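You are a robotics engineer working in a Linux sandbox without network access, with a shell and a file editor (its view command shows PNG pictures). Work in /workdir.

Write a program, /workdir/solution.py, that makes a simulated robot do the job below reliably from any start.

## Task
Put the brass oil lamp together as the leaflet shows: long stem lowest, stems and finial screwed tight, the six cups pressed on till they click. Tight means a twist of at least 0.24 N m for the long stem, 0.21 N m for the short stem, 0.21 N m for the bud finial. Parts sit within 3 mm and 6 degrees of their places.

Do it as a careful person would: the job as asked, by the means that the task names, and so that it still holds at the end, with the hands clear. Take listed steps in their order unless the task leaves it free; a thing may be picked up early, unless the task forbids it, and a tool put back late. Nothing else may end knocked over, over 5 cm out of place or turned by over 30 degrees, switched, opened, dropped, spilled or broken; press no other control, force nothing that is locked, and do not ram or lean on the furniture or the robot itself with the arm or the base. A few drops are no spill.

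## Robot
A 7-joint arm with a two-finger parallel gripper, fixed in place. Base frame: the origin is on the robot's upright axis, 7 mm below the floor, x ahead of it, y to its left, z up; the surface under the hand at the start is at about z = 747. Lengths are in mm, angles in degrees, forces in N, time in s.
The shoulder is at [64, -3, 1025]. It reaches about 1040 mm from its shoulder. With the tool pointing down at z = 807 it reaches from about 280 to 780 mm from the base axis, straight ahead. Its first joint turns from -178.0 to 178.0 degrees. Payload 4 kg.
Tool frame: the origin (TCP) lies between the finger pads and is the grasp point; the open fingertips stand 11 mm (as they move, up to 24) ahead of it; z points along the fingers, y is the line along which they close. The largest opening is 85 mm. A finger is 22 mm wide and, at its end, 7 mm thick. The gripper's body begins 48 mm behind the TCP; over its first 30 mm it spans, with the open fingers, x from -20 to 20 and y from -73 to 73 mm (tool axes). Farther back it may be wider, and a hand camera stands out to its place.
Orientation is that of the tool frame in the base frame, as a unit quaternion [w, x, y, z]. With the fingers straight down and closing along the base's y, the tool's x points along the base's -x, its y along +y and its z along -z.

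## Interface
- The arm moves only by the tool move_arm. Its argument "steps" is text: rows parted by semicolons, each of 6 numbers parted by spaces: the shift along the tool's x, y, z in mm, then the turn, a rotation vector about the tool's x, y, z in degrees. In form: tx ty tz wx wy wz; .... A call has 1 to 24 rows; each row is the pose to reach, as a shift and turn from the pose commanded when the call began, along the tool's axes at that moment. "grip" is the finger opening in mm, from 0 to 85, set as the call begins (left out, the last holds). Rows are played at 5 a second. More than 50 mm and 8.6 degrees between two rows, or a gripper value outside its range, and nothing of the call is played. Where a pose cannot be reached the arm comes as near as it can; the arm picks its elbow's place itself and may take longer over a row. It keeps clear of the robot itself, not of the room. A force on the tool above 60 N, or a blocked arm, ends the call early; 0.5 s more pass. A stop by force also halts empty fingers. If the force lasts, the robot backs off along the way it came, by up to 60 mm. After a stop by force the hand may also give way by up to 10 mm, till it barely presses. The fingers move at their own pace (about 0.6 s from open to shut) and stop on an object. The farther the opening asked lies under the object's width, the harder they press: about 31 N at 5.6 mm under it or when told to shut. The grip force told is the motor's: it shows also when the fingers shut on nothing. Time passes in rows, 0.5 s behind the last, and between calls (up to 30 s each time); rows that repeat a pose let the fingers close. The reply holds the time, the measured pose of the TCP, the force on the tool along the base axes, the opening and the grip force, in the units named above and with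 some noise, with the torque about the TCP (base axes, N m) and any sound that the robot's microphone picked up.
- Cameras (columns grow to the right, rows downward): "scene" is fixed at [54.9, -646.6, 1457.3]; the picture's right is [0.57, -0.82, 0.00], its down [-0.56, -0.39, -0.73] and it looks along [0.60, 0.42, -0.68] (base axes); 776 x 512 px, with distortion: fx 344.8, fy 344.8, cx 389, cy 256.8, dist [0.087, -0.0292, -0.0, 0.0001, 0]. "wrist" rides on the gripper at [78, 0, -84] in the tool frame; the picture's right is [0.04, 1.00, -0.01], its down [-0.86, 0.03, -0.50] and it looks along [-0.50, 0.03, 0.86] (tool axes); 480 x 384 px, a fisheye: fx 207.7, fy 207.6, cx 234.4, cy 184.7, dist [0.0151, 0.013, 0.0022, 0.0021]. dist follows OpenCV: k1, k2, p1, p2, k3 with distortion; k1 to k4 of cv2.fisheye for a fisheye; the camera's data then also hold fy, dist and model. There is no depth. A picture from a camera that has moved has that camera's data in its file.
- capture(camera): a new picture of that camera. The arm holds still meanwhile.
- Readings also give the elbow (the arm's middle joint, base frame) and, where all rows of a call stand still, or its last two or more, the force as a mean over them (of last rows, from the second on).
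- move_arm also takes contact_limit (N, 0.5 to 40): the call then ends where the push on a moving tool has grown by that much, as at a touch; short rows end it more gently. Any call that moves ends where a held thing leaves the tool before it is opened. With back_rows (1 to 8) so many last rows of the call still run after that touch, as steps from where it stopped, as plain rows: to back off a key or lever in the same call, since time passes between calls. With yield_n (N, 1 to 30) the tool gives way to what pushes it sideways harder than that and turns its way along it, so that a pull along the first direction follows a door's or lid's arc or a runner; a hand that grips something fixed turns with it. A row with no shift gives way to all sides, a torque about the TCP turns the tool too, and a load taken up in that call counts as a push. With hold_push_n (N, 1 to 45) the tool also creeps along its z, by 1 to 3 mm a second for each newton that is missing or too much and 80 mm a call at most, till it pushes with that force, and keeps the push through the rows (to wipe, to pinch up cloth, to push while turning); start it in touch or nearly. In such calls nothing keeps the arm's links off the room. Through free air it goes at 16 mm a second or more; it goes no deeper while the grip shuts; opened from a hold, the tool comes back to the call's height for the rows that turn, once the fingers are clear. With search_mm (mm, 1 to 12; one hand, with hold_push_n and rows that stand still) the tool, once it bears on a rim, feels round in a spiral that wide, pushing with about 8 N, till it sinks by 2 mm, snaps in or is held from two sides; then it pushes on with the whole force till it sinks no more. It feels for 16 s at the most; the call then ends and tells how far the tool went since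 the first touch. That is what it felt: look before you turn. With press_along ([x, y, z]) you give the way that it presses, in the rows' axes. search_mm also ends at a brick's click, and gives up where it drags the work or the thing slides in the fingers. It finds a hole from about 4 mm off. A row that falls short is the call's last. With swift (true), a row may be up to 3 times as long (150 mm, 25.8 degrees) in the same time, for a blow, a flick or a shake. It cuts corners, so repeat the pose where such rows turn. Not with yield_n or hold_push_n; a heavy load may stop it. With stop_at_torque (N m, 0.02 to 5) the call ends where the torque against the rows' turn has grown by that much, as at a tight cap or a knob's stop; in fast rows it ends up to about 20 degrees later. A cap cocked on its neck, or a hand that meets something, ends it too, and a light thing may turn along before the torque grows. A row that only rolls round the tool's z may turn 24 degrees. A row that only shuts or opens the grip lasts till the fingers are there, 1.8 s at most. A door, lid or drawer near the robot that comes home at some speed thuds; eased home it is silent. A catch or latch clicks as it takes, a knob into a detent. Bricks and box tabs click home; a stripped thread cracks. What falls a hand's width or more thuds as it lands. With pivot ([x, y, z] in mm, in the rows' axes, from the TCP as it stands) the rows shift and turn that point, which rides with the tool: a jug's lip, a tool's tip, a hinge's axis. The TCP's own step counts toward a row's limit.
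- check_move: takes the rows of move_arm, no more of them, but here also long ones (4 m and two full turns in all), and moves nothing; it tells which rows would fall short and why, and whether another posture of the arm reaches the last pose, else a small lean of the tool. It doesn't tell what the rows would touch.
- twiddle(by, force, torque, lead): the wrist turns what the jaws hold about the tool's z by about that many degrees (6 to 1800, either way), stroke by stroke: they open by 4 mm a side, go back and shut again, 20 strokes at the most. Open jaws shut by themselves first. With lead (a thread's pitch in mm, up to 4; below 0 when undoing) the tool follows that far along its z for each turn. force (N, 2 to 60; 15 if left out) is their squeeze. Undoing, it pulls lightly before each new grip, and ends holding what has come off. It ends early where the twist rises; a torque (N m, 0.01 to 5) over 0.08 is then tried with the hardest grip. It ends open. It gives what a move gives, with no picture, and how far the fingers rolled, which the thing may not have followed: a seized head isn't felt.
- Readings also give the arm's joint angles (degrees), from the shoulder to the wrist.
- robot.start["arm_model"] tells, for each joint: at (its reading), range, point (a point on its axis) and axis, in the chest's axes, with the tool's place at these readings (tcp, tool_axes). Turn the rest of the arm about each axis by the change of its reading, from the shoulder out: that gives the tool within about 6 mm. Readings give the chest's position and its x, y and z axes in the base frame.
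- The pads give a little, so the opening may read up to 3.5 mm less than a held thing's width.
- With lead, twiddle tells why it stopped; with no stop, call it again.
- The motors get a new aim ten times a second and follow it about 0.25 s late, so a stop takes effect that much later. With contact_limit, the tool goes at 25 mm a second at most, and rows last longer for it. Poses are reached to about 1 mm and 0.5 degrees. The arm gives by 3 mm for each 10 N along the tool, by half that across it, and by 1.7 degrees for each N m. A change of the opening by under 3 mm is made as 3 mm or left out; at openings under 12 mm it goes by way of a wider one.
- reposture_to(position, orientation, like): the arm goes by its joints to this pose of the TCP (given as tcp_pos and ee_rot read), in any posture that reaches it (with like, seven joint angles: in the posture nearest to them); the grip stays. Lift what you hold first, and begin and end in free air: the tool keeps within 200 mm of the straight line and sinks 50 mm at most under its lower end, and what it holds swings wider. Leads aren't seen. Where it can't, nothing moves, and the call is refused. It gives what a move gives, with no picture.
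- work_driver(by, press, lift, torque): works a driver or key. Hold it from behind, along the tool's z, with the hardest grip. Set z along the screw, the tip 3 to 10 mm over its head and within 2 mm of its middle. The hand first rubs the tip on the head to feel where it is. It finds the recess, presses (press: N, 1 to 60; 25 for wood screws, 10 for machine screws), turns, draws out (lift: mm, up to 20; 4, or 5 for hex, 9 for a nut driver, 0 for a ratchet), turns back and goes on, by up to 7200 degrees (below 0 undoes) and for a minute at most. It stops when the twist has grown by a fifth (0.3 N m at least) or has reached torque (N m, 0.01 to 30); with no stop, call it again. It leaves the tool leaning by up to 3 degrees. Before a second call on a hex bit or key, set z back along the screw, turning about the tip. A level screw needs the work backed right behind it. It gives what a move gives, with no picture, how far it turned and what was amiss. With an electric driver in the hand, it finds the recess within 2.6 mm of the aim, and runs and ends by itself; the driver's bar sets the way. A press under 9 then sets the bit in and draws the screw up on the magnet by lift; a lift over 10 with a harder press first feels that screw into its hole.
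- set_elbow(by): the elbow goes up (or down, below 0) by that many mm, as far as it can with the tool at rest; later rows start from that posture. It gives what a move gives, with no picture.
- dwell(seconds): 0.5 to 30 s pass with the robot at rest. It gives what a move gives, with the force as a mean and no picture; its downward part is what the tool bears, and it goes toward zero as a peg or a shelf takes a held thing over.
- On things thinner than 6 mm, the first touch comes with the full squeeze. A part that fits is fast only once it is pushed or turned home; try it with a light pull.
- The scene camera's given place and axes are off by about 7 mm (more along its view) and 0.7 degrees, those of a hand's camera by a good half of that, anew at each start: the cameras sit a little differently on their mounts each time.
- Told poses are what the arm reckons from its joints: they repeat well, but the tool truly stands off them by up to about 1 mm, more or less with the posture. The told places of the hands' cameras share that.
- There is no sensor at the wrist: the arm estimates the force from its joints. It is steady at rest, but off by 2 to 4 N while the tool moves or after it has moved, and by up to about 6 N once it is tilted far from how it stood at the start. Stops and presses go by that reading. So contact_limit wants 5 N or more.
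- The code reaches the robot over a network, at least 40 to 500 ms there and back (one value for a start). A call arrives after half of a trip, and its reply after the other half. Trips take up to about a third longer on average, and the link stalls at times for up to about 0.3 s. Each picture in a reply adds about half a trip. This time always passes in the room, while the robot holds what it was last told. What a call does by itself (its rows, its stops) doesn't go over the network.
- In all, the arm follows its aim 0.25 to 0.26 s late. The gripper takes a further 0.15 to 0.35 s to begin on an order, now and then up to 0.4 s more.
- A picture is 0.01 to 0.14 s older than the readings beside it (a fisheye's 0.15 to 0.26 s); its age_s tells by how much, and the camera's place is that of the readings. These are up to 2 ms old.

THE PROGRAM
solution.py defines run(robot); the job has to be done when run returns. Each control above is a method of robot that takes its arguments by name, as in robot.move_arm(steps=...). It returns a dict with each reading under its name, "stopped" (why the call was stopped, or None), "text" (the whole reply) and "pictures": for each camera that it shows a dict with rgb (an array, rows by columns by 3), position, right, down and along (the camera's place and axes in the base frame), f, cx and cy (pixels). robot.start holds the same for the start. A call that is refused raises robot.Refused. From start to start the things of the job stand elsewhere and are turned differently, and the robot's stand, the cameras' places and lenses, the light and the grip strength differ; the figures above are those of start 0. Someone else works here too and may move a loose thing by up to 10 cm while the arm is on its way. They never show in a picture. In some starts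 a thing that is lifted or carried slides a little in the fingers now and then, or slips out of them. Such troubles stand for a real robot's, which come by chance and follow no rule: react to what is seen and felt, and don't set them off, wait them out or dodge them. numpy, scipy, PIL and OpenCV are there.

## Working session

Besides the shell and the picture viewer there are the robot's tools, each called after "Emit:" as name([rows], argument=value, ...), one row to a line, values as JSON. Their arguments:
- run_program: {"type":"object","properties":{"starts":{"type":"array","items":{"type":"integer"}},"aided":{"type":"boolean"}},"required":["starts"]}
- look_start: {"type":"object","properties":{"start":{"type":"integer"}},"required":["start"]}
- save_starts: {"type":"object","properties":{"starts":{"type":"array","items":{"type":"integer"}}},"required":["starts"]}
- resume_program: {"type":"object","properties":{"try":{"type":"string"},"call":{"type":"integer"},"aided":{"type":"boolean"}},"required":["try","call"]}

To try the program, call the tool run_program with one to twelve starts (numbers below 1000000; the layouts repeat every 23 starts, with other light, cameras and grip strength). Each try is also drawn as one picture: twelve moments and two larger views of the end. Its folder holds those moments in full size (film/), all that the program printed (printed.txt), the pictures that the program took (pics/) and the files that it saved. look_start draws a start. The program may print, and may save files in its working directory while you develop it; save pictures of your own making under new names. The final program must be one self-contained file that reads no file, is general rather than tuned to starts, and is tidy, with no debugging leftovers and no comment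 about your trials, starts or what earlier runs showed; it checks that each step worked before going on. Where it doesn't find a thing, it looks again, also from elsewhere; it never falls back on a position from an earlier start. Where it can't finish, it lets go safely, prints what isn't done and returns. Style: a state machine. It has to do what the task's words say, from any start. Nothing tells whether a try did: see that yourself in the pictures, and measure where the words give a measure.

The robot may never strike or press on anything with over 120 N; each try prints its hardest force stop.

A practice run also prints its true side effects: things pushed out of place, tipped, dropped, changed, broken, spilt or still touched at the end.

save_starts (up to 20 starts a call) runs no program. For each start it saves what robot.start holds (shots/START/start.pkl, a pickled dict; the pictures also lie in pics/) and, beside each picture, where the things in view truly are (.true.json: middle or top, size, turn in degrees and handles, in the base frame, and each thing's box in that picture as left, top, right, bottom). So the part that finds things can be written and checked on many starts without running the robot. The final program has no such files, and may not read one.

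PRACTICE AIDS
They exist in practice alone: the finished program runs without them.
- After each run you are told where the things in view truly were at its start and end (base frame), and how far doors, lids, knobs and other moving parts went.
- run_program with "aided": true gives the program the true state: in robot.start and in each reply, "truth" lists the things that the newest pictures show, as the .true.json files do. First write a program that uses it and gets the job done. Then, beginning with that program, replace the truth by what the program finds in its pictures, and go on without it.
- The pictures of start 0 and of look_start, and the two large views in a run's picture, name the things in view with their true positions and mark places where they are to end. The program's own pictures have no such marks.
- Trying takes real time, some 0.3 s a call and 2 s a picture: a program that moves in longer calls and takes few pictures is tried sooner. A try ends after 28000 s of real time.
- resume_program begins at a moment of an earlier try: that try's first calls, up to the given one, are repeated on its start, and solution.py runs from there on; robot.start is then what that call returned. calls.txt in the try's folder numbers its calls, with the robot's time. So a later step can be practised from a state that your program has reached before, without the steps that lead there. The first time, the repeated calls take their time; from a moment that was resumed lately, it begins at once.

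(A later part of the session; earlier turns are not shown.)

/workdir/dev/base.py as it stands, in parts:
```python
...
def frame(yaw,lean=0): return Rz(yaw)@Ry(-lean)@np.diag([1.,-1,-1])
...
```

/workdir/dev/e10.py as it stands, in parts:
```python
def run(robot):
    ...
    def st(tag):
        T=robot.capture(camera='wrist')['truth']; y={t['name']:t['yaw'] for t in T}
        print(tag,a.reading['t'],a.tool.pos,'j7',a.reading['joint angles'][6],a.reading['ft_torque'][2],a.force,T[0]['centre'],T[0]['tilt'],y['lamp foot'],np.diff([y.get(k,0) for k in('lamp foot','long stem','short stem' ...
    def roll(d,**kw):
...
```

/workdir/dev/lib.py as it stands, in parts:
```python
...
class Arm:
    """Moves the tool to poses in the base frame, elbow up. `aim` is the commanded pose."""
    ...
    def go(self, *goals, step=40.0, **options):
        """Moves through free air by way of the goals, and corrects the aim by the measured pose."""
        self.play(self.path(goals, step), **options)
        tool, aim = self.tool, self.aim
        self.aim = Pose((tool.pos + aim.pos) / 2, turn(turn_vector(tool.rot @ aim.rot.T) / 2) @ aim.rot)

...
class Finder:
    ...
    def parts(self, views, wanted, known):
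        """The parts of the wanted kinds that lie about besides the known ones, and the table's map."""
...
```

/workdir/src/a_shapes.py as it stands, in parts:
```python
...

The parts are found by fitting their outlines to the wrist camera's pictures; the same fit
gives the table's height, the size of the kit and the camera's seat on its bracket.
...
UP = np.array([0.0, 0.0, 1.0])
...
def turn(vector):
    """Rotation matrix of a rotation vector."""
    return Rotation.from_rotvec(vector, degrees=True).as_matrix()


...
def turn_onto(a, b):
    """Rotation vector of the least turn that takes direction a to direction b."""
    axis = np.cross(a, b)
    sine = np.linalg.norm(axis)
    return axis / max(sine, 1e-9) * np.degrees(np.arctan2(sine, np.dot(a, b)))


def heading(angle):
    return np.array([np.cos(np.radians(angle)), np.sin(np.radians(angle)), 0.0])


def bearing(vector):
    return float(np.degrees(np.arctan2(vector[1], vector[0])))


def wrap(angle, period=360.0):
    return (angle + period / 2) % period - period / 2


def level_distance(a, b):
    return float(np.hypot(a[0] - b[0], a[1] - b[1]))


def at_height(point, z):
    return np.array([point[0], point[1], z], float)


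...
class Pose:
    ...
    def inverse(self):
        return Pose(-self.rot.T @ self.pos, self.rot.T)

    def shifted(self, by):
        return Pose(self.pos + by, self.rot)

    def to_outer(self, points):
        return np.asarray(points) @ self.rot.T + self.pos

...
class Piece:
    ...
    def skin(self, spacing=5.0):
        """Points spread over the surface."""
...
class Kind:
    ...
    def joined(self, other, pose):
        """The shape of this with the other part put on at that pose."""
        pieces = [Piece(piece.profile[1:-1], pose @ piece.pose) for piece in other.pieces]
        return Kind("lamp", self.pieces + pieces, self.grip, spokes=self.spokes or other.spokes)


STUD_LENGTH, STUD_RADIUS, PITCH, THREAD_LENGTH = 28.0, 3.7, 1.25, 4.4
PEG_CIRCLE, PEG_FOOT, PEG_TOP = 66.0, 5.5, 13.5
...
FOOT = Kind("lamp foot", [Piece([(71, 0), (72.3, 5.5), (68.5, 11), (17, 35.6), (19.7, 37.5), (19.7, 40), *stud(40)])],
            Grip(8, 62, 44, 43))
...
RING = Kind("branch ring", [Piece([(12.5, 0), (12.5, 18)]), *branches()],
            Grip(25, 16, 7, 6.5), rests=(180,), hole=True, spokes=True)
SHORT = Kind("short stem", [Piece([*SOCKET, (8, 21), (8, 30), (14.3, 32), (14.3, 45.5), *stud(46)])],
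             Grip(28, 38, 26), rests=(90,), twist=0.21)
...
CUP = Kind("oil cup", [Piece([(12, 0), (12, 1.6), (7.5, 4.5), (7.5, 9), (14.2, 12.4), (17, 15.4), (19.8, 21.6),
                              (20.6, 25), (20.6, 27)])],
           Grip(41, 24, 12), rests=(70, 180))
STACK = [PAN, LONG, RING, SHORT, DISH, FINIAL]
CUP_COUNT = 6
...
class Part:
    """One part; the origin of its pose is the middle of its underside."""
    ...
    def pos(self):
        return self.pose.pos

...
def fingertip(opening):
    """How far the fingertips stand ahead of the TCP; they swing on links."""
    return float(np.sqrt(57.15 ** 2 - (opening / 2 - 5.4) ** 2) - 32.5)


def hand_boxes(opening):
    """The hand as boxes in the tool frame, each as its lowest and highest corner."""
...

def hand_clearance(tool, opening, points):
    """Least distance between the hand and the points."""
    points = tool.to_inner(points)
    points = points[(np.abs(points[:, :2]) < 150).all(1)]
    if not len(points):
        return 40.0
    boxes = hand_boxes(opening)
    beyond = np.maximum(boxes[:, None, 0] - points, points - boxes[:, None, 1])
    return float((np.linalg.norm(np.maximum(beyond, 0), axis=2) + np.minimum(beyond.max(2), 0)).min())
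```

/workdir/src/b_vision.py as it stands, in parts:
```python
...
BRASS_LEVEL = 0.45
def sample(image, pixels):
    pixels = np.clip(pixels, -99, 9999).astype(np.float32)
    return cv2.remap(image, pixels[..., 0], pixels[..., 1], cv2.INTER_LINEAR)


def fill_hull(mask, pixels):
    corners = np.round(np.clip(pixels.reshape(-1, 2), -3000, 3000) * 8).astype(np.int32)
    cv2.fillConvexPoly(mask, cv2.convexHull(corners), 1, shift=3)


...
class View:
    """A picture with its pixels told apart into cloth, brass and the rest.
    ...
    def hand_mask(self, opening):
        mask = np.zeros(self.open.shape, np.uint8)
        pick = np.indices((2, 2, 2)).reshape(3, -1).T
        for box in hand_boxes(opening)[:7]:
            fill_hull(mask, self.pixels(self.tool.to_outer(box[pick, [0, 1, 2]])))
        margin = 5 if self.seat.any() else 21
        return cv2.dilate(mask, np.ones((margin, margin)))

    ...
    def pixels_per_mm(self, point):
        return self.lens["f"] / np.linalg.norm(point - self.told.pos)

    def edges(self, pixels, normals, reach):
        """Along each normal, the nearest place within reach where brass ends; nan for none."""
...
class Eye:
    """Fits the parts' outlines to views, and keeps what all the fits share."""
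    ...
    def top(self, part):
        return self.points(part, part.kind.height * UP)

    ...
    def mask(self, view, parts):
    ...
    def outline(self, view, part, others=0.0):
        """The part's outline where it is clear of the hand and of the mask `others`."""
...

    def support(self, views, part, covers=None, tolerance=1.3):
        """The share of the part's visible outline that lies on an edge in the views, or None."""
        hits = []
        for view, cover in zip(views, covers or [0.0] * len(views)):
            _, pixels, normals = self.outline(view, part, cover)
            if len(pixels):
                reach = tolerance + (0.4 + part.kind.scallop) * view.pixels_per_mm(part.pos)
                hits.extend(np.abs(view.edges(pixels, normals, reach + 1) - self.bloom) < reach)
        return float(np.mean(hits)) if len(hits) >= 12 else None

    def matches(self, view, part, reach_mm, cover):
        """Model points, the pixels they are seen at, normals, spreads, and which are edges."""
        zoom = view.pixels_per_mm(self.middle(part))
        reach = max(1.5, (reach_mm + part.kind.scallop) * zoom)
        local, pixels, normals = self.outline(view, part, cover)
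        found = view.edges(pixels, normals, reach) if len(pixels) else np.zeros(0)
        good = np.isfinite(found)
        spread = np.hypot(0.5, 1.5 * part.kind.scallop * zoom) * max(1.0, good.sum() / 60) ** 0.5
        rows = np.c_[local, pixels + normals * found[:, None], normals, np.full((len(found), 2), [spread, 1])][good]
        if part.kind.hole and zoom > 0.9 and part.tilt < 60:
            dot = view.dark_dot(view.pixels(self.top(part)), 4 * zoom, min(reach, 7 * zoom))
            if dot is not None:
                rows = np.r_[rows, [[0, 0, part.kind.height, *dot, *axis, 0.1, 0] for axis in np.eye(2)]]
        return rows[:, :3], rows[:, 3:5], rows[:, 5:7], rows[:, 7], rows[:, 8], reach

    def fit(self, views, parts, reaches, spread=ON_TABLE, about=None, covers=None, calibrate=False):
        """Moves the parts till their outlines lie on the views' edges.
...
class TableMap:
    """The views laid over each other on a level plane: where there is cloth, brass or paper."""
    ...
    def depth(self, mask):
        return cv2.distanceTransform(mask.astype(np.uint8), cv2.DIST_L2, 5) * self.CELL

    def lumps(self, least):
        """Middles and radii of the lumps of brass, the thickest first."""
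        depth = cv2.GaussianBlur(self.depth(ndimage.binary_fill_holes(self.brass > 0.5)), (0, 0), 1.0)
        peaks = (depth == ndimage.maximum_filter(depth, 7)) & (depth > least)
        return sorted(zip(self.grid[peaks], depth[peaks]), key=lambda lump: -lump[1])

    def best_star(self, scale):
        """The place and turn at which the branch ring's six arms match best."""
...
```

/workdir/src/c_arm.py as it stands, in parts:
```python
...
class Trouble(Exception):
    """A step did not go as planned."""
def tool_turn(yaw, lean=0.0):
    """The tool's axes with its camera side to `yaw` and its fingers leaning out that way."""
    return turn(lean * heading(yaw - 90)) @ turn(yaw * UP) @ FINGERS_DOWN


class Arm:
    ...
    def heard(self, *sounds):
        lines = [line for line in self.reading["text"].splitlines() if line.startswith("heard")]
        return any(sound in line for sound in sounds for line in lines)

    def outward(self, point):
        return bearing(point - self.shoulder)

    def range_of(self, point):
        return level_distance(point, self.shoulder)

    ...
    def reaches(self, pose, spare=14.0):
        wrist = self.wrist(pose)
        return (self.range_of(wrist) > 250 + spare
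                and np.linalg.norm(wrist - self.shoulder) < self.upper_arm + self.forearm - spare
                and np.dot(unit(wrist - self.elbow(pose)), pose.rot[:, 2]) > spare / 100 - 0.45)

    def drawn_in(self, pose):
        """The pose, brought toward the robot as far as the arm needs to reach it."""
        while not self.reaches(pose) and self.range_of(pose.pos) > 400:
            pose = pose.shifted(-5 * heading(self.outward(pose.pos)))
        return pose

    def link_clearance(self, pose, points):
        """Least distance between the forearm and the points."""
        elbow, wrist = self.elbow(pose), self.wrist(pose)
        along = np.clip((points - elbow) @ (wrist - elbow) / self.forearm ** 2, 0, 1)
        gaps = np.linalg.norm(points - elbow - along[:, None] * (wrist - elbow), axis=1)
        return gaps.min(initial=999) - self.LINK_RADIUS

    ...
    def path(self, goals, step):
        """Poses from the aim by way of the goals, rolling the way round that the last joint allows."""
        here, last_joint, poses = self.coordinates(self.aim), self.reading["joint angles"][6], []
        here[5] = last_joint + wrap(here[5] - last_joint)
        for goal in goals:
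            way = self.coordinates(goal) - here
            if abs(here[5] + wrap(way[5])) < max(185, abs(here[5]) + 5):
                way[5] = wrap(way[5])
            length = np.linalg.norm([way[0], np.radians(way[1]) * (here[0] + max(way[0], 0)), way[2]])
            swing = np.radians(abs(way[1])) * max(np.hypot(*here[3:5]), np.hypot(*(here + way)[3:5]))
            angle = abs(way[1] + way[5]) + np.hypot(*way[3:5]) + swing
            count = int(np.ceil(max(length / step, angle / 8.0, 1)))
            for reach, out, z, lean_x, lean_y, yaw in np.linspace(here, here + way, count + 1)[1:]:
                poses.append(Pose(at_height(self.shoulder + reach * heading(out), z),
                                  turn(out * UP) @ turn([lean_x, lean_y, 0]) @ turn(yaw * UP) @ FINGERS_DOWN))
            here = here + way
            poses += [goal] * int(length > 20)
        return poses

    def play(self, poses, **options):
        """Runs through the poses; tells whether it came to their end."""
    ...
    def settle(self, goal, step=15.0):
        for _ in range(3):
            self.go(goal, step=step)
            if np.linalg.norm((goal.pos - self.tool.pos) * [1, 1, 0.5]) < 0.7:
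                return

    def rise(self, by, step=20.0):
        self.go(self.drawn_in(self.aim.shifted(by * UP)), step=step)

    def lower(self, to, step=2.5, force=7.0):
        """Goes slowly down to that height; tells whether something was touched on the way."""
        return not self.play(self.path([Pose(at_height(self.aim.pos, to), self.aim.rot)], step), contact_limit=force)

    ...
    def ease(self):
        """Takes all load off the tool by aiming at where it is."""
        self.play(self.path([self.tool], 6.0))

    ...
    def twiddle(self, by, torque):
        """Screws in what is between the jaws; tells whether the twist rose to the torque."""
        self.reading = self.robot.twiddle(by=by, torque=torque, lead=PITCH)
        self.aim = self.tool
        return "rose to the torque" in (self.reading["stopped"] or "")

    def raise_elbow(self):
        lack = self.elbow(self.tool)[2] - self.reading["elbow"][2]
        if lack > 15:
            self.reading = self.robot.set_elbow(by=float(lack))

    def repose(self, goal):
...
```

View /tmp/m.png

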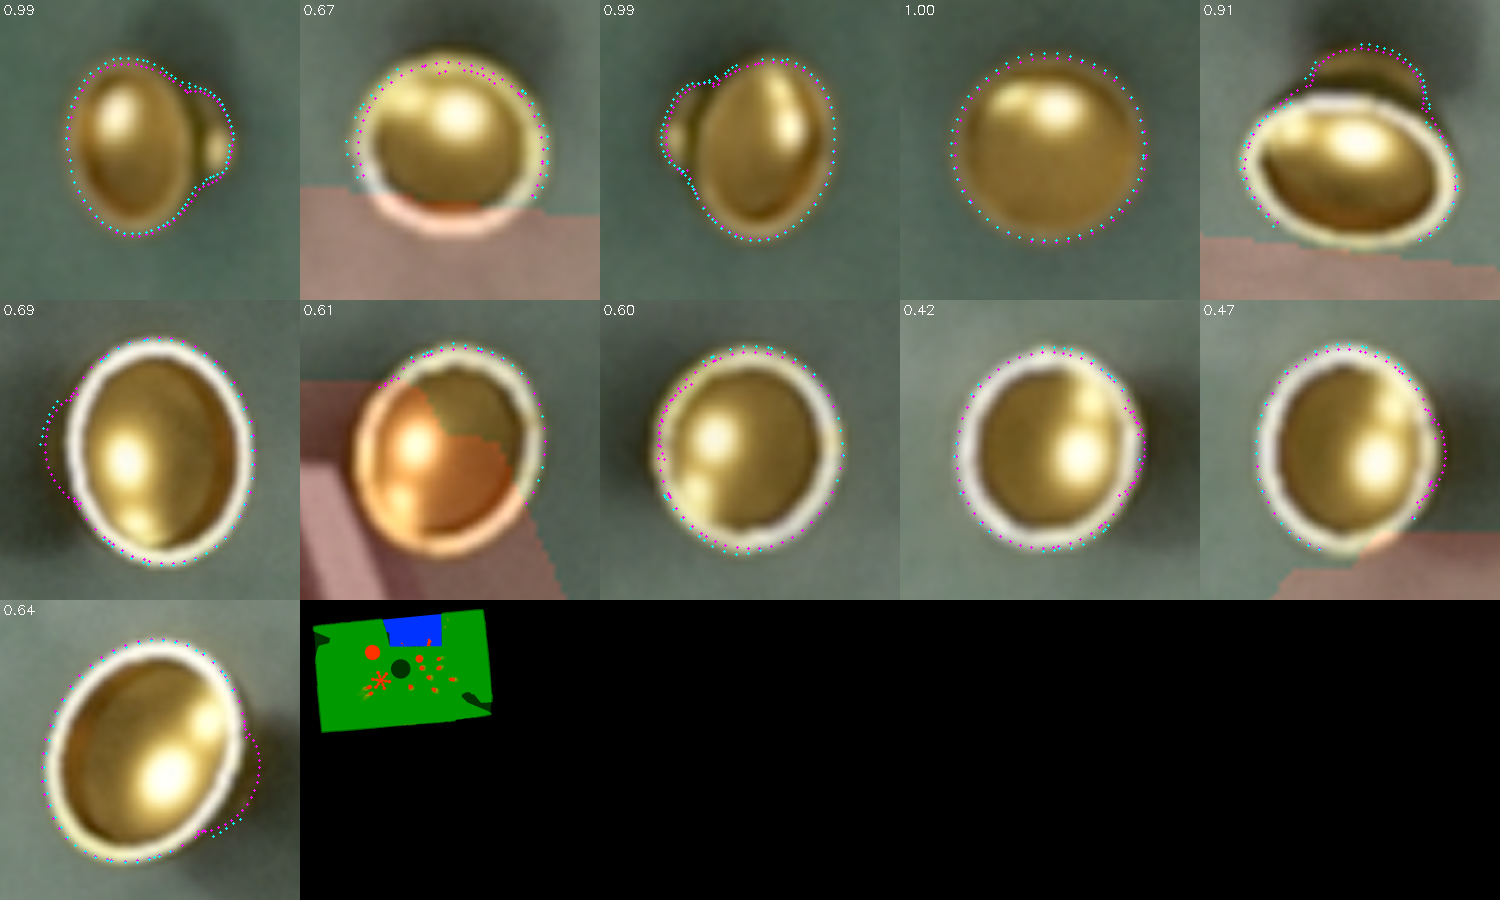

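```bash
cd /workdir; cat > src/d_find.py <<'E'
# --------------------------------------------------------------------------- what is on the table

class Bench:
    """What the views have shown: the lamp as far as it is built, the loose parts, free cloth, the leaflet."""

    SURE = 0.6

    def __init__(self, eye):
        self.eye = eye
        self.lamp, self.loose = None, []
        self.spots, self.spot_room, self.leaflet = np.zeros((0, 3)), np.zeros(0), np.zeros((0, 3))

    def others(self, part=None):
        return [other for other in [self.lamp, *self.loose] if other is not part]

    def obstacles(self, part=None):
        return np.concatenate([self.eye.skin(self.others(part)), self.leaflet])

    def covers(self, views, parts):
        return [cv2.dilate(self.eye.mask(view, parts), np.ones((5, 5))) for view in views]

    def resting(self, kind, middle, rot):
        """The part turned that way on the cloth, with its middle over that place."""
        part = Part(kind, Pose(np.zeros(3), rot))
        lowest = self.eye.skin([part])[:, 2].min() if part.tilt > 1 else 0.0
        part.pose = Pose(at_height(middle - self.eye.middle(part), self.eye.table - lowest), rot)
        return part

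    def find_foot(self, views):
        """Finds the foot, the largest part, and with it the table's height and the kit's size."""
        eye = self.eye
        for place, _ in TableMap(views, eye.table + 8).lumps(45)[:1]:
            self.lamp = Part(FOOT, Pose(at_height(place, eye.table)))
            eye.fit(views, [self.lamp], (25, 15, 8, 4, 2), calibrate=True)
            if min(eye.supports(views, self.lamp, least=40), default=0) > 0.3 and 0.85 < eye.scale < 1.2:
                return True
        eye.shared[:] = eye.expected
        self.lamp = None
        return False

    def chart(self, views, away):
        """Notes where there is cloth and where the leaflet stands, leaning in the direction `away`."""
        chart = TableMap(views, self.eye.table)
        room = chart.depth(chart.table & ~chart.paper)[::4, ::4]
        self.spots, self.spot_room = chart.grid[::4, ::4][room > 0], room[room > 0]
        front = chart.paper & ndimage.binary_dilation(chart.cloth)
        posts = np.arange(0, 261, 10)[:, None] * (UP + 0.25 * heading(away))
        self.leaflet = (chart.grid[front][::5, None] + posts).reshape(-1, 3)

    def guesses(self, chart, kinds, fallen):
        """Parts that might explain the chart's lumps of brass."""
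        eye = self.eye
        if RING in kinds:
            place, angle = chart.best_star(eye.scale)
            for tilt in (0, *RING.rests * fallen):
                yield self.resting(RING, place, turn(angle * UP) @ turn([tilt, 0, 0]))
        for place, radius in chart.lumps(5):
            for kind in kinds:
                if kind is not RING and 0.3 < radius / (kind.radius * eye.scale) < 1.9:
                    for tilt in (0, *kind.rests * fallen):
                        for side in range(0, 360, 30 if tilt % 180 else 360):
                            yield self.resting(kind, place, turn(tilt * heading(side)))

    def find(self, views, wanted, fallen=False):
        """Adds the parts of the wanted kinds that the views show; with `fallen`, also those that lie."""
        eye, wanted = self.eye, list(wanted)
        covers = self.covers(views, self.others())
        rated = []
        for part in self.guesses(TableMap(views, eye.table + 8, covers), list(dict.fromkeys(wanted)), fallen):
            middle = eye.middle(part)
            near = [k for k, view in enumerate(views) if sample(view.open, view.pixels(middle)[None, None]) > 0.5]
            near = sorted(near, key=lambda k: -views[k].pixels_per_mm(middle))[:6]
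            some, hidden = [views[k] for k in near], [covers[k] for k in near]
            eye.fit(some, [part], (9, 5, 3), covers=hidden)
            rated.append((eye.support(some, part, hidden), part))
        for support, part in sorted(rated, key=lambda pair: -pair[0] - pair[1].kind.radius / 300):
            if support > self.SURE and part.kind in wanted and not self.crowded(part):
                wanted.remove(part.kind)
                self.loose.append(part)

    def crowded(self, part):
        """Tells whether a known part already takes up this one's place."""
        middle = self.eye.middle(part)
        gaps = np.linalg.norm(self.eye.skin(self.others()) - at_height(middle, self.eye.table + 8), axis=1)
        return gaps.min() < 10 or any(level_distance(middle, self.eye.middle(other)) < 20 for other in self.others())

    def forget_moved(self, view):
        """Forgets the loose parts in whose places the view shows cloth."""
        self.loose = [part for part in self.loose if not self.eye.absent(view, part)]

    def follow(self, views, part, held=()):
        """Fits a part that should be about where it was; tells whether it is."""
        eye, before = self.eye, part.pose
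        covers = self.covers(views, [*self.others(part), *held])
        eye.fit(views, [part], (10, 5, 2), covers=covers)
        if part.kind.spokes:
            turned = [Part(part.kind, part.pose @ Pose(np.zeros(3), turn(a * UP))) for a in range(-28, 30, 4)]
            part.pose = max(turned, key=lambda guess: eye.support(views, guess, covers)).pose
        eye.fit(views, [part], (3, 1.5), covers=covers)
        if eye.support(views, part, covers) > 0.35 and not any(eye.absent(view, part, 0.2) for view in views):
            return True
        part.pose = before
        return False

    def refind_lamp(self, views):
        """Finds the lamp again after it has been shifted."""
        before = self.lamp.pose
        for place in [before.pos, *(place for place, _ in TableMap(views, self.eye.table + 8).lumps(45)[:2])]:
            self.lamp.pose = Pose(at_height(place, self.eye.table), before.rot)
            if self.follow(views, self.lamp):
                return True
        self.lamp.pose = before
        return False


E
python3 - <<'E'
s=open('/workdir/src/b_vision.py').read()
a=s.index('    def support('); b=s.index('    def matches(')
s=s[:a]+'''    def supports(self, views, part, covers=None, least=12):
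        """For each view that shows enough of the part's outline, the share of it that lies on an edge."""
        shares = []
        for view, cover in zip(views, covers or [0.0] * len(views)):
            _, pixels, normals = self.outline(view, part, cover)
            if len(pixels) >= least:
                reach = 1.3 + (0.4 + part.kind.scallop) * view.pixels_per_mm(part.pos)
                shares.append(np.mean(np.abs(view.edges(pixels, normals, reach + 1) - self.bloom) < reach))
        return shares

    def support(self, views, part, covers=None):
        return float(np.mean(self.supports(views, part, covers) or 0))

    def absent(self, view, part, share=0.6):
        """Tells whether the view shows cloth in over that share of the part's place."""
        inside = cv2.erode(self.mask(view, [part]), np.ones((3, 3))) * view.open
        bare = view.cloth * (view.brass < BRASS_LEVEL)
        return inside.sum() > 60 and (inside * bare).sum() > share * inside.sum()

'''+s[b:]
open('/workdir/src/b_vision.py','w').write(s)
E
cat > src/e_plan.py <<'E'
# --------------------------------------------------------------------------- planning

class Planner:
    """Chooses grasps, free places and ways that keep the arm and what it holds clear of the rest."""

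    LAMP_RANGE = (410.0, 520.0)     # from the shoulder, so that all round and over the lamp is in reach
    PART_RANGE = (400.0, 660.0)     # where the hand can take a part straight from above
    LAMP_ROOM = 145.0               # radius that the finished lamp and a hand beside it need
    MARGIN = 20.0

    def __init__(self, arm, bench):
        self.arm, self.bench, self.eye = arm, bench, bench.eye

    def clearance(self, tool, opening, points):
        return min(hand_clearance(tool, opening, points), self.arm.link_clearance(tool, points))

    def above_table(self, tool, opening):
        return tool.to_outer(box_corners(hand_boxes(opening)[6:]))[..., 2].min() > self.eye.table + 6

    def wide(self, kind):
        """The opening with which the fingers pass round a part."""
        return kind.grip.width * self.eye.scale + 15

    def grasp_pose(self, part, yaw, lean):
        """The pose with the part's grip point between the pads, as deep in as the fingertips may go."""
        grip, scale, rot = part.kind.grip, self.eye.scale, tool_turn(yaw, lean)
        point = self.eye.points(part, grip.height * UP)
        floor = self.eye.table + (grip.floor * scale if part.tilt < 20 else 2.5)
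        deepest = (point[2] - floor - 11 * abs(rot[2, 0])) / -rot[2, 2]
        bite = min((grip.height - grip.fingertips) * scale, deepest)
        return Pose(point + (bite - fingertip(grip.width * scale)) * rot[:, 2], rot)

    def grasp(self, part):
        """The best pose in which to take the part: straight from above where the arm can."""
        arm, points, opening = self.arm, self.bench.obstacles(part), self.wide(part.kind)
        out = arm.outward(part.pos)
        if part.tilt < 20:
            choices = [(out + yaw, lean, -lean / 3 - 4 * (lean > 0))
                       for yaw in range(-135, 136, 15) for lean in (0, 12, 20, 25, 30, 35, 40, 45, 50, 55)]
        elif part.tilt > 160:
            choices = [(out + yaw, 45, 0) for yaw in range(-60, 61, 15)]
        else:
            bottom = bearing(-part.pose.rot[:, 2])
            choices = [(bottom, lean, -abs(lean - 0.55 * part.tilt) / 3) for lean in (30, 40, 50, 55)]
            choices += [(bottom + side, lean, -12 - lean / 10) for side in (0, 180) for lean in (0, 15, 30)]
        rated = []
        for yaw, lean, liking in choices:
            pose = self.grasp_pose(part, yaw, lean)
            if arm.reaches(pose) and arm.reaches(self.hover(pose, part)) and self.above_table(pose, opening):
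                room = min(self.clearance(pose.shifted(z * UP), opening, points) for z in (0, 30, 60))
                rated.append((min(room, 12) + 3 * min(room - 3, 0) + liking - abs(arm.yaw(pose)) / 60, pose))
        if not rated:
            raise Trouble(f"the {part.kind.name} is out of reach")
        return max(rated, key=lambda pair: pair[0])[1]

    def hover(self, grasp, part):
        """The pose over the grasp in which the fingertips are clear of the part's top."""
        return Pose(at_height(grasp.pos, self.eye.skin([part])[:, 2].max() + 42), grasp.rot)

    def straight(self, part):
        """Tells whether the part stands where it can be taken straight from above."""
        return part.tilt < 20 and self.grasp(part).rot[2, 2] < -0.999

    def placing(self, held, target, liking=lambda pose: 0.0):
        """The best tool pose that holds the part at the target, spun about the upright as needed."""
        arm, points, rated = self.arm, self.bench.obstacles(held.part), []
        for spin in range(0, 360, 6):
            pose = Pose(target.pos, turn(spin * UP) @ target.rot) @ held.in_hand.inverse()
            if arm.reaches(pose) and arm.reaches(pose.shifted(40 * UP)):
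                room = min(self.clearance(pose.shifted(z * UP), arm.opening + 10, points) for z in (-7, 20, 45))
                rated.append((min(room, 12) + liking(pose) - abs(arm.yaw(pose)) / 60, pose))
        if not rated:
            raise Trouble(f"the place for the {held.part.kind.name} is out of reach")
        return max(rated, key=lambda pair: pair[0])[1]

    def free_place(self, part, radius, ranges, lamp_site=None):
        """The place on the cloth near the part that best leaves that radius free round it."""
        bench, scale = self.bench, self.eye.scale
        spots = bench.spots[:, :2]
        discs = [(self.eye.middle(other), scale * max(other.kind.radius, other.kind.height / 2 * (other.tilt > 20)))
                 for other in bench.others(part)]
        if lamp_site is not None:
            discs.append((lamp_site, self.LAMP_ROOM * scale))
        lack = sum(np.maximum(radius + size - np.linalg.norm(spots - place[:2], axis=1), 0) for place, size in discs)
        reach = np.linalg.norm(spots - self.arm.shoulder[:2], axis=1)
        cost = (np.linalg.norm(spots - part.pos[:2], axis=1) + 15 * lack + 100 * np.abs(reach - np.clip(reach, *ranges))
                + 40 * np.maximum(radius - bench.spot_room, 0) + 4 * np.maximum(radius + 50 - bench.spot_room, 0))
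        return at_height(spots[np.argmin(cost)], self.eye.table)

    def way(self, goal, opening, held=None):
        """Corners of a way to the goal that goes over what stands about, no higher than need be."""
        arm, start = self.arm, self.arm.aim
        points = self.bench.obstacles(held and held.part)
        tree = cKDTree(points)

        def room(pose):
            gap = self.clearance(pose, opening, points)
            if held:
                load = (pose @ held.in_hand).to_outer(self.eye.scale * held.part.kind.skin[::2])
                gap = min(gap, tree.query(load, distance_upper_bound=40)[0].min())
            return gap

        ends = [(end.pos, min(room(end) - 3, self.MARGIN, 8)) for end in (start, goal)]
        for z in np.arange(min(start.pos[2], goal.pos[2]), self.eye.table + 420, 15):
            corners = [arm.drawn_in(Pose(at_height(end.pos, z), end.rot)) for end in (start, goal) if z > end.pos[2]]
            if all(arm.reaches(pose, spare=4)
                   and room(pose) >= min(self.MARGIN, *(least + level_distance(pose.pos, at) / 3 for at, least in ends))
                   for pose in arm.path([*corners, goal], 15)):
                return [*corners, goal]
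        raise Trouble("there is no clear way")


E
cat > src/f_job.py <<'E'
# --------------------------------------------------------------------------- the job

class State(Enum):
    FIND_FOOT = auto()
    SURVEY = auto()
    CHOOSE = auto()
    PICK = auto()
    SET_DOWN = auto()
    ALIGN = auto()
    INSERT = auto()
    SCREW = auto()
    PRESS = auto()
    LET_GO = auto()
    INSPECT = auto()
    RECOVER = auto()
    WITHDRAW = auto()
    END = auto()


@dataclass
class Held:
    """A part in the fingers, with its pose in the tool frame."""
    part: Part
    in_hand: Pose


class Job:
    """The state machine: each state is the method of its name, which returns the next state."""

    MOST_TROUBLES = 25
    SWEEP = ((-32, 430, 15), (-28, 600, 28), (0, 600, 28), (28, 600, 28), (32, 430, 15), (0, 400, 12))
    ROUND_THE_FOOT = ((0, 30, 140, 10), (0, 0, 130, 70), (-120, 0, 130, 50), (-90, 28, 155, 10),
                      (-90, 0, 220, 70), (90, 0, 220, 70), (90, 28, 155, 10), (120, 0, 130, 50))

    def __init__(self, robot):
        self.robot, self.arm, self.eye = robot, Arm(robot), Eye(table_guess=745.0)
        self.bench = Bench(self.eye)
        self.plan = Planner(self.arm, self.bench)
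        self.to_stack = list(STACK)
        self.shoulder_height = FOOT.height - STUD_LENGTH    # where the next part of the stack comes to sit
        self.free_pegs = []                                 # in the lamp's frame
        self.cups_left = CUP_COUNT
        self.faults = []
        self.table_bearing = self.lamp_site = self.last_seen = self.given_up_on = None
        self.target = self.held = self.seat = None
        self.fitting = False

    def run(self):
        state, troubles = State.FIND_FOOT, 0
        while state is not State.END:
            try:
                state = getattr(self, state.name.lower())()
            except (Trouble, self.robot.Refused) as trouble:
                print(f"{state.name}: {trouble}")
                troubles += 1
                if state is State.WITHDRAW:
                    state = State.END
                else:
                    state = State.RECOVER if troubles < self.MOST_TROUBLES else State.WITHDRAW
        undone = [f"the {kind.name} is not on" for kind in self.to_stack] + self.faults
        undone += [f"{self.cups_left} of the cups are not on"] * (self.cups_left > 0)
        print("Not done: " + "; ".join(undone) if undone else "The lamp is put together.")

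    # ---- looking and moving

    def look(self):
        picture = self.robot.capture(camera="wrist")["pictures"]["wrist"]
        view = View(picture, self.eye.seat, self.arm.tool, self.arm.opening)
        self.bench.forget_moved(view)
        return view

    def travel(self, goal, opening=None):
        way = self.plan.way(goal, opening or self.arm.opening, self.held)
        self.arm.go(*way, step=30.0 if self.held else 45.0, **({"grip": float(opening)} if opening else {}))

    def sweep(self, direction, height=240.0):
        """Poses from which the wrist camera sees the table on both sides of that direction."""
        return [self.arm.drawn_in(Pose(at_height(self.arm.shoulder + reach * heading(direction + aside),
                                                 self.eye.table + height), tool_turn(direction + aside, lean)))
                for aside, reach, lean in self.SWEEP]

    def looks_from(self, poses):
        views = []
        for pose in poses:
            if self.lamp_site is None:
                self.arm.go(pose)
            else:
                self.travel(pose, 85)
            views.append(self.look())
        return views

    def overhead(self, place, yaw=0.0):
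        """A pose clear of the lamp's top from which the camera looks down on that place."""
        yaw += self.arm.outward(place)
        height = self.eye.table + 150
        if level_distance(place, self.bench.lamp.pos) < 280:
            height = max(height, self.eye.top(self.bench.lamp)[2] + 45)
        place = place - 40 * heading(yaw)
        place += max(330 - self.arm.range_of(place), 0) * heading(self.arm.outward(place))
        return self.arm.drawn_in(Pose(at_height(place, height), tool_turn(yaw)))

    def missing(self):
        """The kinds of the parts that are still needed and whose places are not known."""
        kinds = self.to_stack + [CUP] * self.cups_left
        for part in self.bench.loose:
            kinds.remove(part.kind)
        return kinds

    def holds(self, kind):
        return abs(self.arm.opening + 1 - kind.grip.width * self.eye.scale) < 4.5

    def release(self):
        """Opens the fingers and lifts them clear of the part."""
        part = self.held.part
        self.arm.grip(part.kind.grip.width * self.eye.scale + 10)
        self.held = None
        self.arm.rise(max(self.plan.hover(self.arm.aim, part).pos[2] - self.arm.aim.pos[2], 20))

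    # ---- states

    def find_foot(self):
        """Finds the kit, and measures table, kit and camera from views all round the foot."""
        arm, eye, bench = self.arm, self.eye, self.bench
        scene = View(self.robot.capture(camera="scene")["pictures"]["scene"], np.zeros(6))
        directions = [arm.outward(place) for place, _ in TableMap([scene], eye.table + 15).lumps(20)[:1]]
        for direction in [*directions, 0, -50, 50]:
            poses = self.sweep(direction)
            arm.repose(poses[0])
            views = self.looks_from(poses)
            if bench.find_foot(views):
                break
        else:
            raise Trouble("the lamp foot was not found")
        out, foot = arm.outward(bench.lamp.pos), bench.lamp.pos
        views += self.looks_from(
            arm.drawn_in(Pose(foot - back * heading(out + yaw) - 30 * bool(yaw) * heading(out) + height * UP,
                              tool_turn(out + yaw, lean))) for yaw, lean, height, back in self.ROUND_THE_FOOT)
        if not bench.find_foot(views):
            raise Trouble("the views of the lamp foot do not agree")
        bench.find(views, self.missing())
        eye.fit(views, bench.others(), (4, 2), calibrate=True)
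        bench.chart(views, out)
        self.table_bearing = out
        self.lamp_site = self.plan.free_place(bench.lamp, self.plan.LAMP_ROOM * eye.scale + 10, self.plan.LAMP_RANGE)
        return State.CHOOSE

    def survey(self):
        """Looks for the lamp and for missing parts: near where one was last seen, then all over the table."""
        bench = self.bench
        height = max(240.0, bench.lamp.kind.height * self.eye.scale + 50)
        rounds = [self.sweep(self.table_bearing + aside, height) for aside in (0, 16, -16)]
        if self.last_seen is not None:
            rounds.insert(0, [self.overhead(self.last_seen, yaw) for yaw in (0, -80, 80)])
        lamp_found = False
        for poses in rounds:
            views = self.looks_from(poses)
            lamp_found = lamp_found or bench.refind_lamp(views)
            bench.find(views, self.missing(), fallen=True)
            if lamp_found and not self.missing():
                break
        self.last_seen, self.given_up_on = None, self.missing()
        if not lamp_found:
            raise Trouble("the lamp was not found")
        return State.CHOOSE

    def choose(self):
        """Decides which part to take next, and whether to fit it or only to set it down elsewhere."""
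        bench, plan, lamp = self.bench, self.plan, self.bench.lamp
        if self.missing() and self.missing() != self.given_up_on:
            return State.SURVEY
        if not self.to_stack and not self.cups_left:
            return State.INSPECT
        due = self.to_stack[0] if self.to_stack else CUP
        if level_distance(lamp.pos, self.lamp_site) < 25 or lamp.kind is not FOOT:
            self.lamp_site = lamp.pos
        to_shift = [part for part in bench.loose if RING in self.to_stack and level_distance(
            part.pos, self.lamp_site) < (plan.LAMP_ROOM - 25 + max(part.kind.radius, 35)) * self.eye.scale]
        to_shift += [lamp] * (self.lamp_site is not lamp.pos)
        to_shift += [part for part in bench.loose
                     if (part.kind is due or due is SHORT) and not to_shift and not plan.straight(part)]
        to_fit = sorted((part for part in bench.loose if part.kind is due), key=lambda p: level_distance(p.pos, lamp.pos))
        if not to_shift and not to_fit:
            print(f"No {due.name} was found.")
            return State.WITHDRAW
        self.target, self.fitting = (to_shift + to_fit)[0], not to_shift
        return State.PICK

    def pick(self):
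        """Hovers over the part till a close look shows it where it is expected, then takes it."""
        arm, plan, part = self.arm, self.plan, self.target
        self.last_seen = part.pos
        for _ in range(4):
            grasp, expected = plan.grasp(part), part.pos
            self.travel(plan.hover(grasp, part), plan.wide(part.kind))
            if not self.bench.follow([self.look()], part) or part not in self.bench.others():
                self.bench.loose = self.bench.others(part)[part is not self.bench.lamp:]
                raise Trouble(f"the {part.kind.name} is no longer in its place")
            if level_distance(part.pos, expected) < 4:
                break
        grasp = grasp.shifted(part.pos - expected)
        arm.settle(plan.hover(grasp, part).shifted(-12 * UP))
        if arm.lower(grasp.pos[2], step=5.0):
            if arm.tool.pos[2] > grasp.pos[2] + 5:
                raise Trouble(f"the fingers met something on their way down to the {part.kind.name}")
            arm.go(arm.aim.shifted(1.5 * UP))
        arm.grip(0)
        if not self.holds(part.kind):
            raise Trouble(f"the fingers shut to {arm.opening} mm on the {part.kind.name}")
        in_hand = arm.tool.inverse() @ part.pose
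        off_middle = in_hand.to_outer(self.eye.scale * part.kind.grip.height * UP)[1]
        self.held = Held(part, in_hand.shifted([0, -off_middle * (part is not self.bench.lamp), 0]))
        self.look()
        arm.rise(25, step=13.0)
        if not self.holds(part.kind):
            raise Trouble(f"the {part.kind.name} did not come up")
        return State.ALIGN if self.fitting and grasp.rot[2, 2] < -0.999 else State.SET_DOWN

    def check_hold(self, view):
        """Measures how the part sits in the fingers now; returns how far it has slid and turned."""
        held, tool = self.held, self.arm.tool
        held.part.pose = before = tool @ held.in_hand
        covers = self.bench.covers([view], self.bench.others(held.part))
        self.eye.fit([view], [held.part], (8, 4, 2, 1.5), spread=(3, 0.3, 2, 0, 1.5, 0), about=tool, covers=covers)
        slid = np.linalg.norm(held.part.pos - before.pos)
        turned = np.linalg.norm(turn_onto(held.part.pose.rot[:, 2], before.rot[:, 2]))
        if slid > 2.5 or turned > 4:
            held.in_hand = tool.inverse() @ held.part.pose
        held.part.pose = tool @ held.in_hand
        return slid, turned

    def set_down(self):
        """Stands the held part on free cloth; one that cannot be stood up yet is laid ready for that."""
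        arm, plan, held, part = self.arm, self.plan, self.held, self.held.part
        part.pose = arm.aim @ held.in_hand
        place = self.lamp_site
        if part is not self.bench.lamp:
            place = plan.free_place(part, part.kind.radius * self.eye.scale + 35, plan.PART_RANGE, self.lamp_site)
        for height in (30, 10):
            axis = part.pose.rot[:, 2]
            upright = held.in_hand.rot[2, 2] < -0.5
            wanted = UP if upright else turn(part.kind.rests[0] * heading(bearing(axis) + 90)) @ UP
            target = self.bench.resting(part.kind, place, turn(turn_onto(axis, wanted)) @ part.pose.rot).pose
            goal = plan.placing(held, target, lambda pose: -20 * (pose @ held.in_hand).rot[:, 2] @ heading(arm.outward(place)))
            self.travel(goal.shifted(height * UP))
            if height > 10:
                self.check_hold(self.look())
        if not arm.lower(goal.pos[2] - 14):
            raise Trouble(f"the {part.kind.name} did not touch the table")
        pose = arm.tool @ held.in_hand
        part.pose = Pose(at_height(pose.pos, target.pos[2]), (goal @ held.in_hand).rot)
        self.release()
        return State.CHOOSE

    def align(self):
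        """Looks down on the lamp and at the held part, then brings the part over its stud or peg."""
        arm, eye, lamp, held = self.arm, self.eye, self.bench.lamp, self.held
        yaw = arm.outward(lamp.pos)
        yaw += np.clip(wrap(bearing(lamp.pos - arm.aim.pos) - yaw), -100, 100)
        height = max(eye.top(lamp)[2] + 25, eye.table + 130) + held.in_hand.pos[2]
        self.travel(arm.drawn_in(Pose(at_height(lamp.pos - 95 * heading(yaw), height), tool_turn(yaw))))
        view = self.look()
        if not self.bench.follow([view], lamp, [Part(held.part.kind, arm.tool @ held.in_hand)]):
            self.last_seen = lamp.pos
            raise Trouble("the lamp is no longer in its place")
        slid, turned = self.check_hold(view)
        if slid > 7 or turned > 4:
            print(f"The {held.part.kind.name} has slid in the fingers; taking it anew.")
            return State.SET_DOWN
        if held.part.kind is CUP:
            self.seat = max(self.free_pegs, key=lambda peg: level_distance(eye.points(lamp, peg), arm.shoulder))
            tip = at_height(self.seat, self.seat[2] + PEG_TOP - PEG_FOOT)
        else:
            self.seat, tip = (0, 0, self.shoulder_height), lamp.kind.height * UP
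        rot = held.part.pose.rot
        goal = self.plan.placing(held, Pose(eye.points(lamp, tip), turn(turn_onto(rot[:, 2], UP)) @ rot))
        self.travel(goal.shifted(25 * UP))
        arm.settle(goal.shifted(5 * UP))
        return State.INSERT

    def insert(self):
        """Lowers the part over its stud or peg; where it lands on top, tries again a little to the side."""
        arm, kind = self.arm, self.held.part.kind
        over = arm.aim
        home = self.eye.points(self.bench.lamp, self.seat)[2] + over.pos[2] - (over @ self.held.in_hand).pos[2]
        home += THREAD_LENGTH * bool(kind.twist) + 1.0 * (kind is CUP)
        tries = [(0, 0)] + [(2.6, angle) for angle in range(0, 360, 60)] + [(5, angle) for angle in range(15, 360, 30)]
        for radius, angle in tries:
            if radius:
                arm.go(Pose(at_height(arm.aim.pos, over.pos[2]), over.rot))
                arm.go(over.shifted(radius * over.rot @ heading(angle)))
            arm.lower(home - 9)
            for _ in range(3):
                height = arm.tool.pos[2]
                if height < home + 2.3:
                    break
                pushed = arm.aim.shifted(-4 * UP)
                arm.play([pushed.shifted(1.3 * heading(side)) for side in range(0, 360, 60)] + [pushed])
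                arm.ease()
                if arm.tool.pos[2] > height - 0.7:
                    break
                arm.lower(home - 9)
            if not self.holds(kind) or arm.tool.pos[2] < home - 5:
                raise Trouble(f"the {kind.name} is not where it should be in the fingers")
            if arm.tool.pos[2] < home + 2.3:
                self.held.part.pose = arm.tool @ self.held.in_hand
                return State.SCREW if kind.twist else State.PRESS if kind is CUP else State.LET_GO
        raise Trouble(f"the {kind.name} would not go on")

    def screw(self):
        """Runs the part down its thread, then tightens it while pushing the lamp onto the cloth."""
        arm, part = self.arm, self.held.part
        yaw = bearing(arm.aim.rot[:, 0])
        arm.grip(arm.opening + 9)
        arm.settle(Pose(at_height(part.pos, arm.tool.pos[2]), tool_turn(yaw)))
        tight = any(arm.twiddle(by, 1.6 * part.kind.twist) for by in (800, 560, 200))
        arm.go(Pose(arm.aim.pos, tool_turn(arm.outward(part.pos) + np.clip(arm.reading["joint angles"][6], -90, 90))))
        arm.grip(0)
        arm.press(25)
        pushed, twists = arm.aim, []
        for stroke in range(3):
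            arm.play([pushed @ Pose(np.zeros(3), turn((6 * stroke + angle) * UP)) for angle in (2, 4, 6)])
            twists.append(arm.reading["ft_torque"][2])
        arm.ease()
        print(f"The {part.kind.name} took a twist of {max(twists):.2f} N m.", twists, tight)
        if not tight and max(twists) < 1.5 * part.kind.twist:
            self.faults.append(f"the {part.kind.name} did not come tight")
        return State.LET_GO

    def press(self):
        """Presses the cup home till it clicks."""
        arm = self.arm
        arm.press(52, until=lambda: arm.heard("snap", "click"))
        clicked = arm.heard("snap", "click")
        arm.ease()
        if not clicked:
            raise Trouble("the cup did not click")
        return State.LET_GO

    def let_go(self):
        """Counts the part to the lamp and takes the hand off it."""
        lamp, part = self.bench.lamp, self.held.part
        spin = bearing((lamp.pose.inverse() @ part.pose).rot[:, 0])
        pose = Pose(np.array(self.seat, float), turn(spin * UP))
        lamp.kind = lamp.kind.joined(part.kind, pose)
        self.bench.loose = [other for other in self.bench.loose if other is not part]
        if part.kind is CUP:
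            self.free_pegs.remove(self.seat)
            self.cups_left -= 1
        else:
            self.to_stack.remove(part.kind)
            self.shoulder_height += part.kind.height - STUD_LENGTH * bool(part.kind.twist)
        if part.kind is RING:
            self.free_pegs = [tuple(pose.to_outer(PEG_CIRCLE * heading(a) + PEG_FOOT * UP)) for a in range(0, 360, 60)]
        self.release()
        if part.kind.twist:
            self.travel(self.overhead(lamp.pos))
            self.arm.raise_elbow()
            self.bench.follow([self.look()], lamp)
        return State.CHOOSE

    def inspect(self):
        """Looks whether the lamp shows all its parts."""
        lamp = self.bench.lamp
        views = self.looks_from([self.overhead(lamp.pos + aside * heading(self.arm.outward(lamp.pos) + 90))
                                 for aside in (-130, 130)])
        if not self.bench.refind_lamp(views):
            self.faults.append("the lamp does not look as it should")
        return State.WITHDRAW

    def recover(self):
        """Sets down what is still held, or lets go and looks where things are now."""
        arm = self.arm
        if self.lamp_site is None:
            return State.FIND_FOOT
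        arm.ease()
        if self.held and self.holds(self.held.part.kind):
            arm.rise(35)
            return State.SET_DOWN
        if self.held:
            self.last_seen = arm.tool.pos
            self.bench.loose = [part for part in self.bench.loose if part is not self.held.part]
            self.held = None
        arm.grip(arm.opening + 15)
        arm.rise(40)
        return State.SURVEY

    def withdraw(self):
        """Ends with an empty hand, well clear of everything."""
        if self.held and self.holds(self.held.part.kind):
            self.set_down()
        self.held = None
        if self.lamp_site is not None:
            self.travel(self.sweep(self.table_bearing, self.bench.lamp.kind.height * self.eye.scale + 90)[-1], 85)
        return State.END


def run(robot):
    Job(robot).run()
E
python3 - <<'E'
s=open('/workdir/src/a_shapes.py').read()
s=s.replace('''def hand_clearance(''','''def box_corners(boxes):
    return boxes[:, np.indices((2, 2, 2)).reshape(3, -1).T, [0, 1, 2]]


def hand_clearance(''')
open('/workdir/src/a_shapes.py','w').write(s+'\n')
s=open('/workdir/src/b_vision.py').read()
s=s.replace('''        pick = np.indices((2, 2, 2)).reshape(3, -1).T
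        for box in hand_boxes(opening)[:7]:
            fill_hull(mask, self.pixels(self.tool.to_outer(box[pick, [0, 1, 2]])))
''','''        for corners in box_corners(hand_boxes(opening)[:7]):
            fill_hull(mask, self.pixels(self.tool.to_outer(corners)))
''')
open('/workdir/src/b_vision.py','w').write(s+'\n')
E
```

```text
(no output)
```

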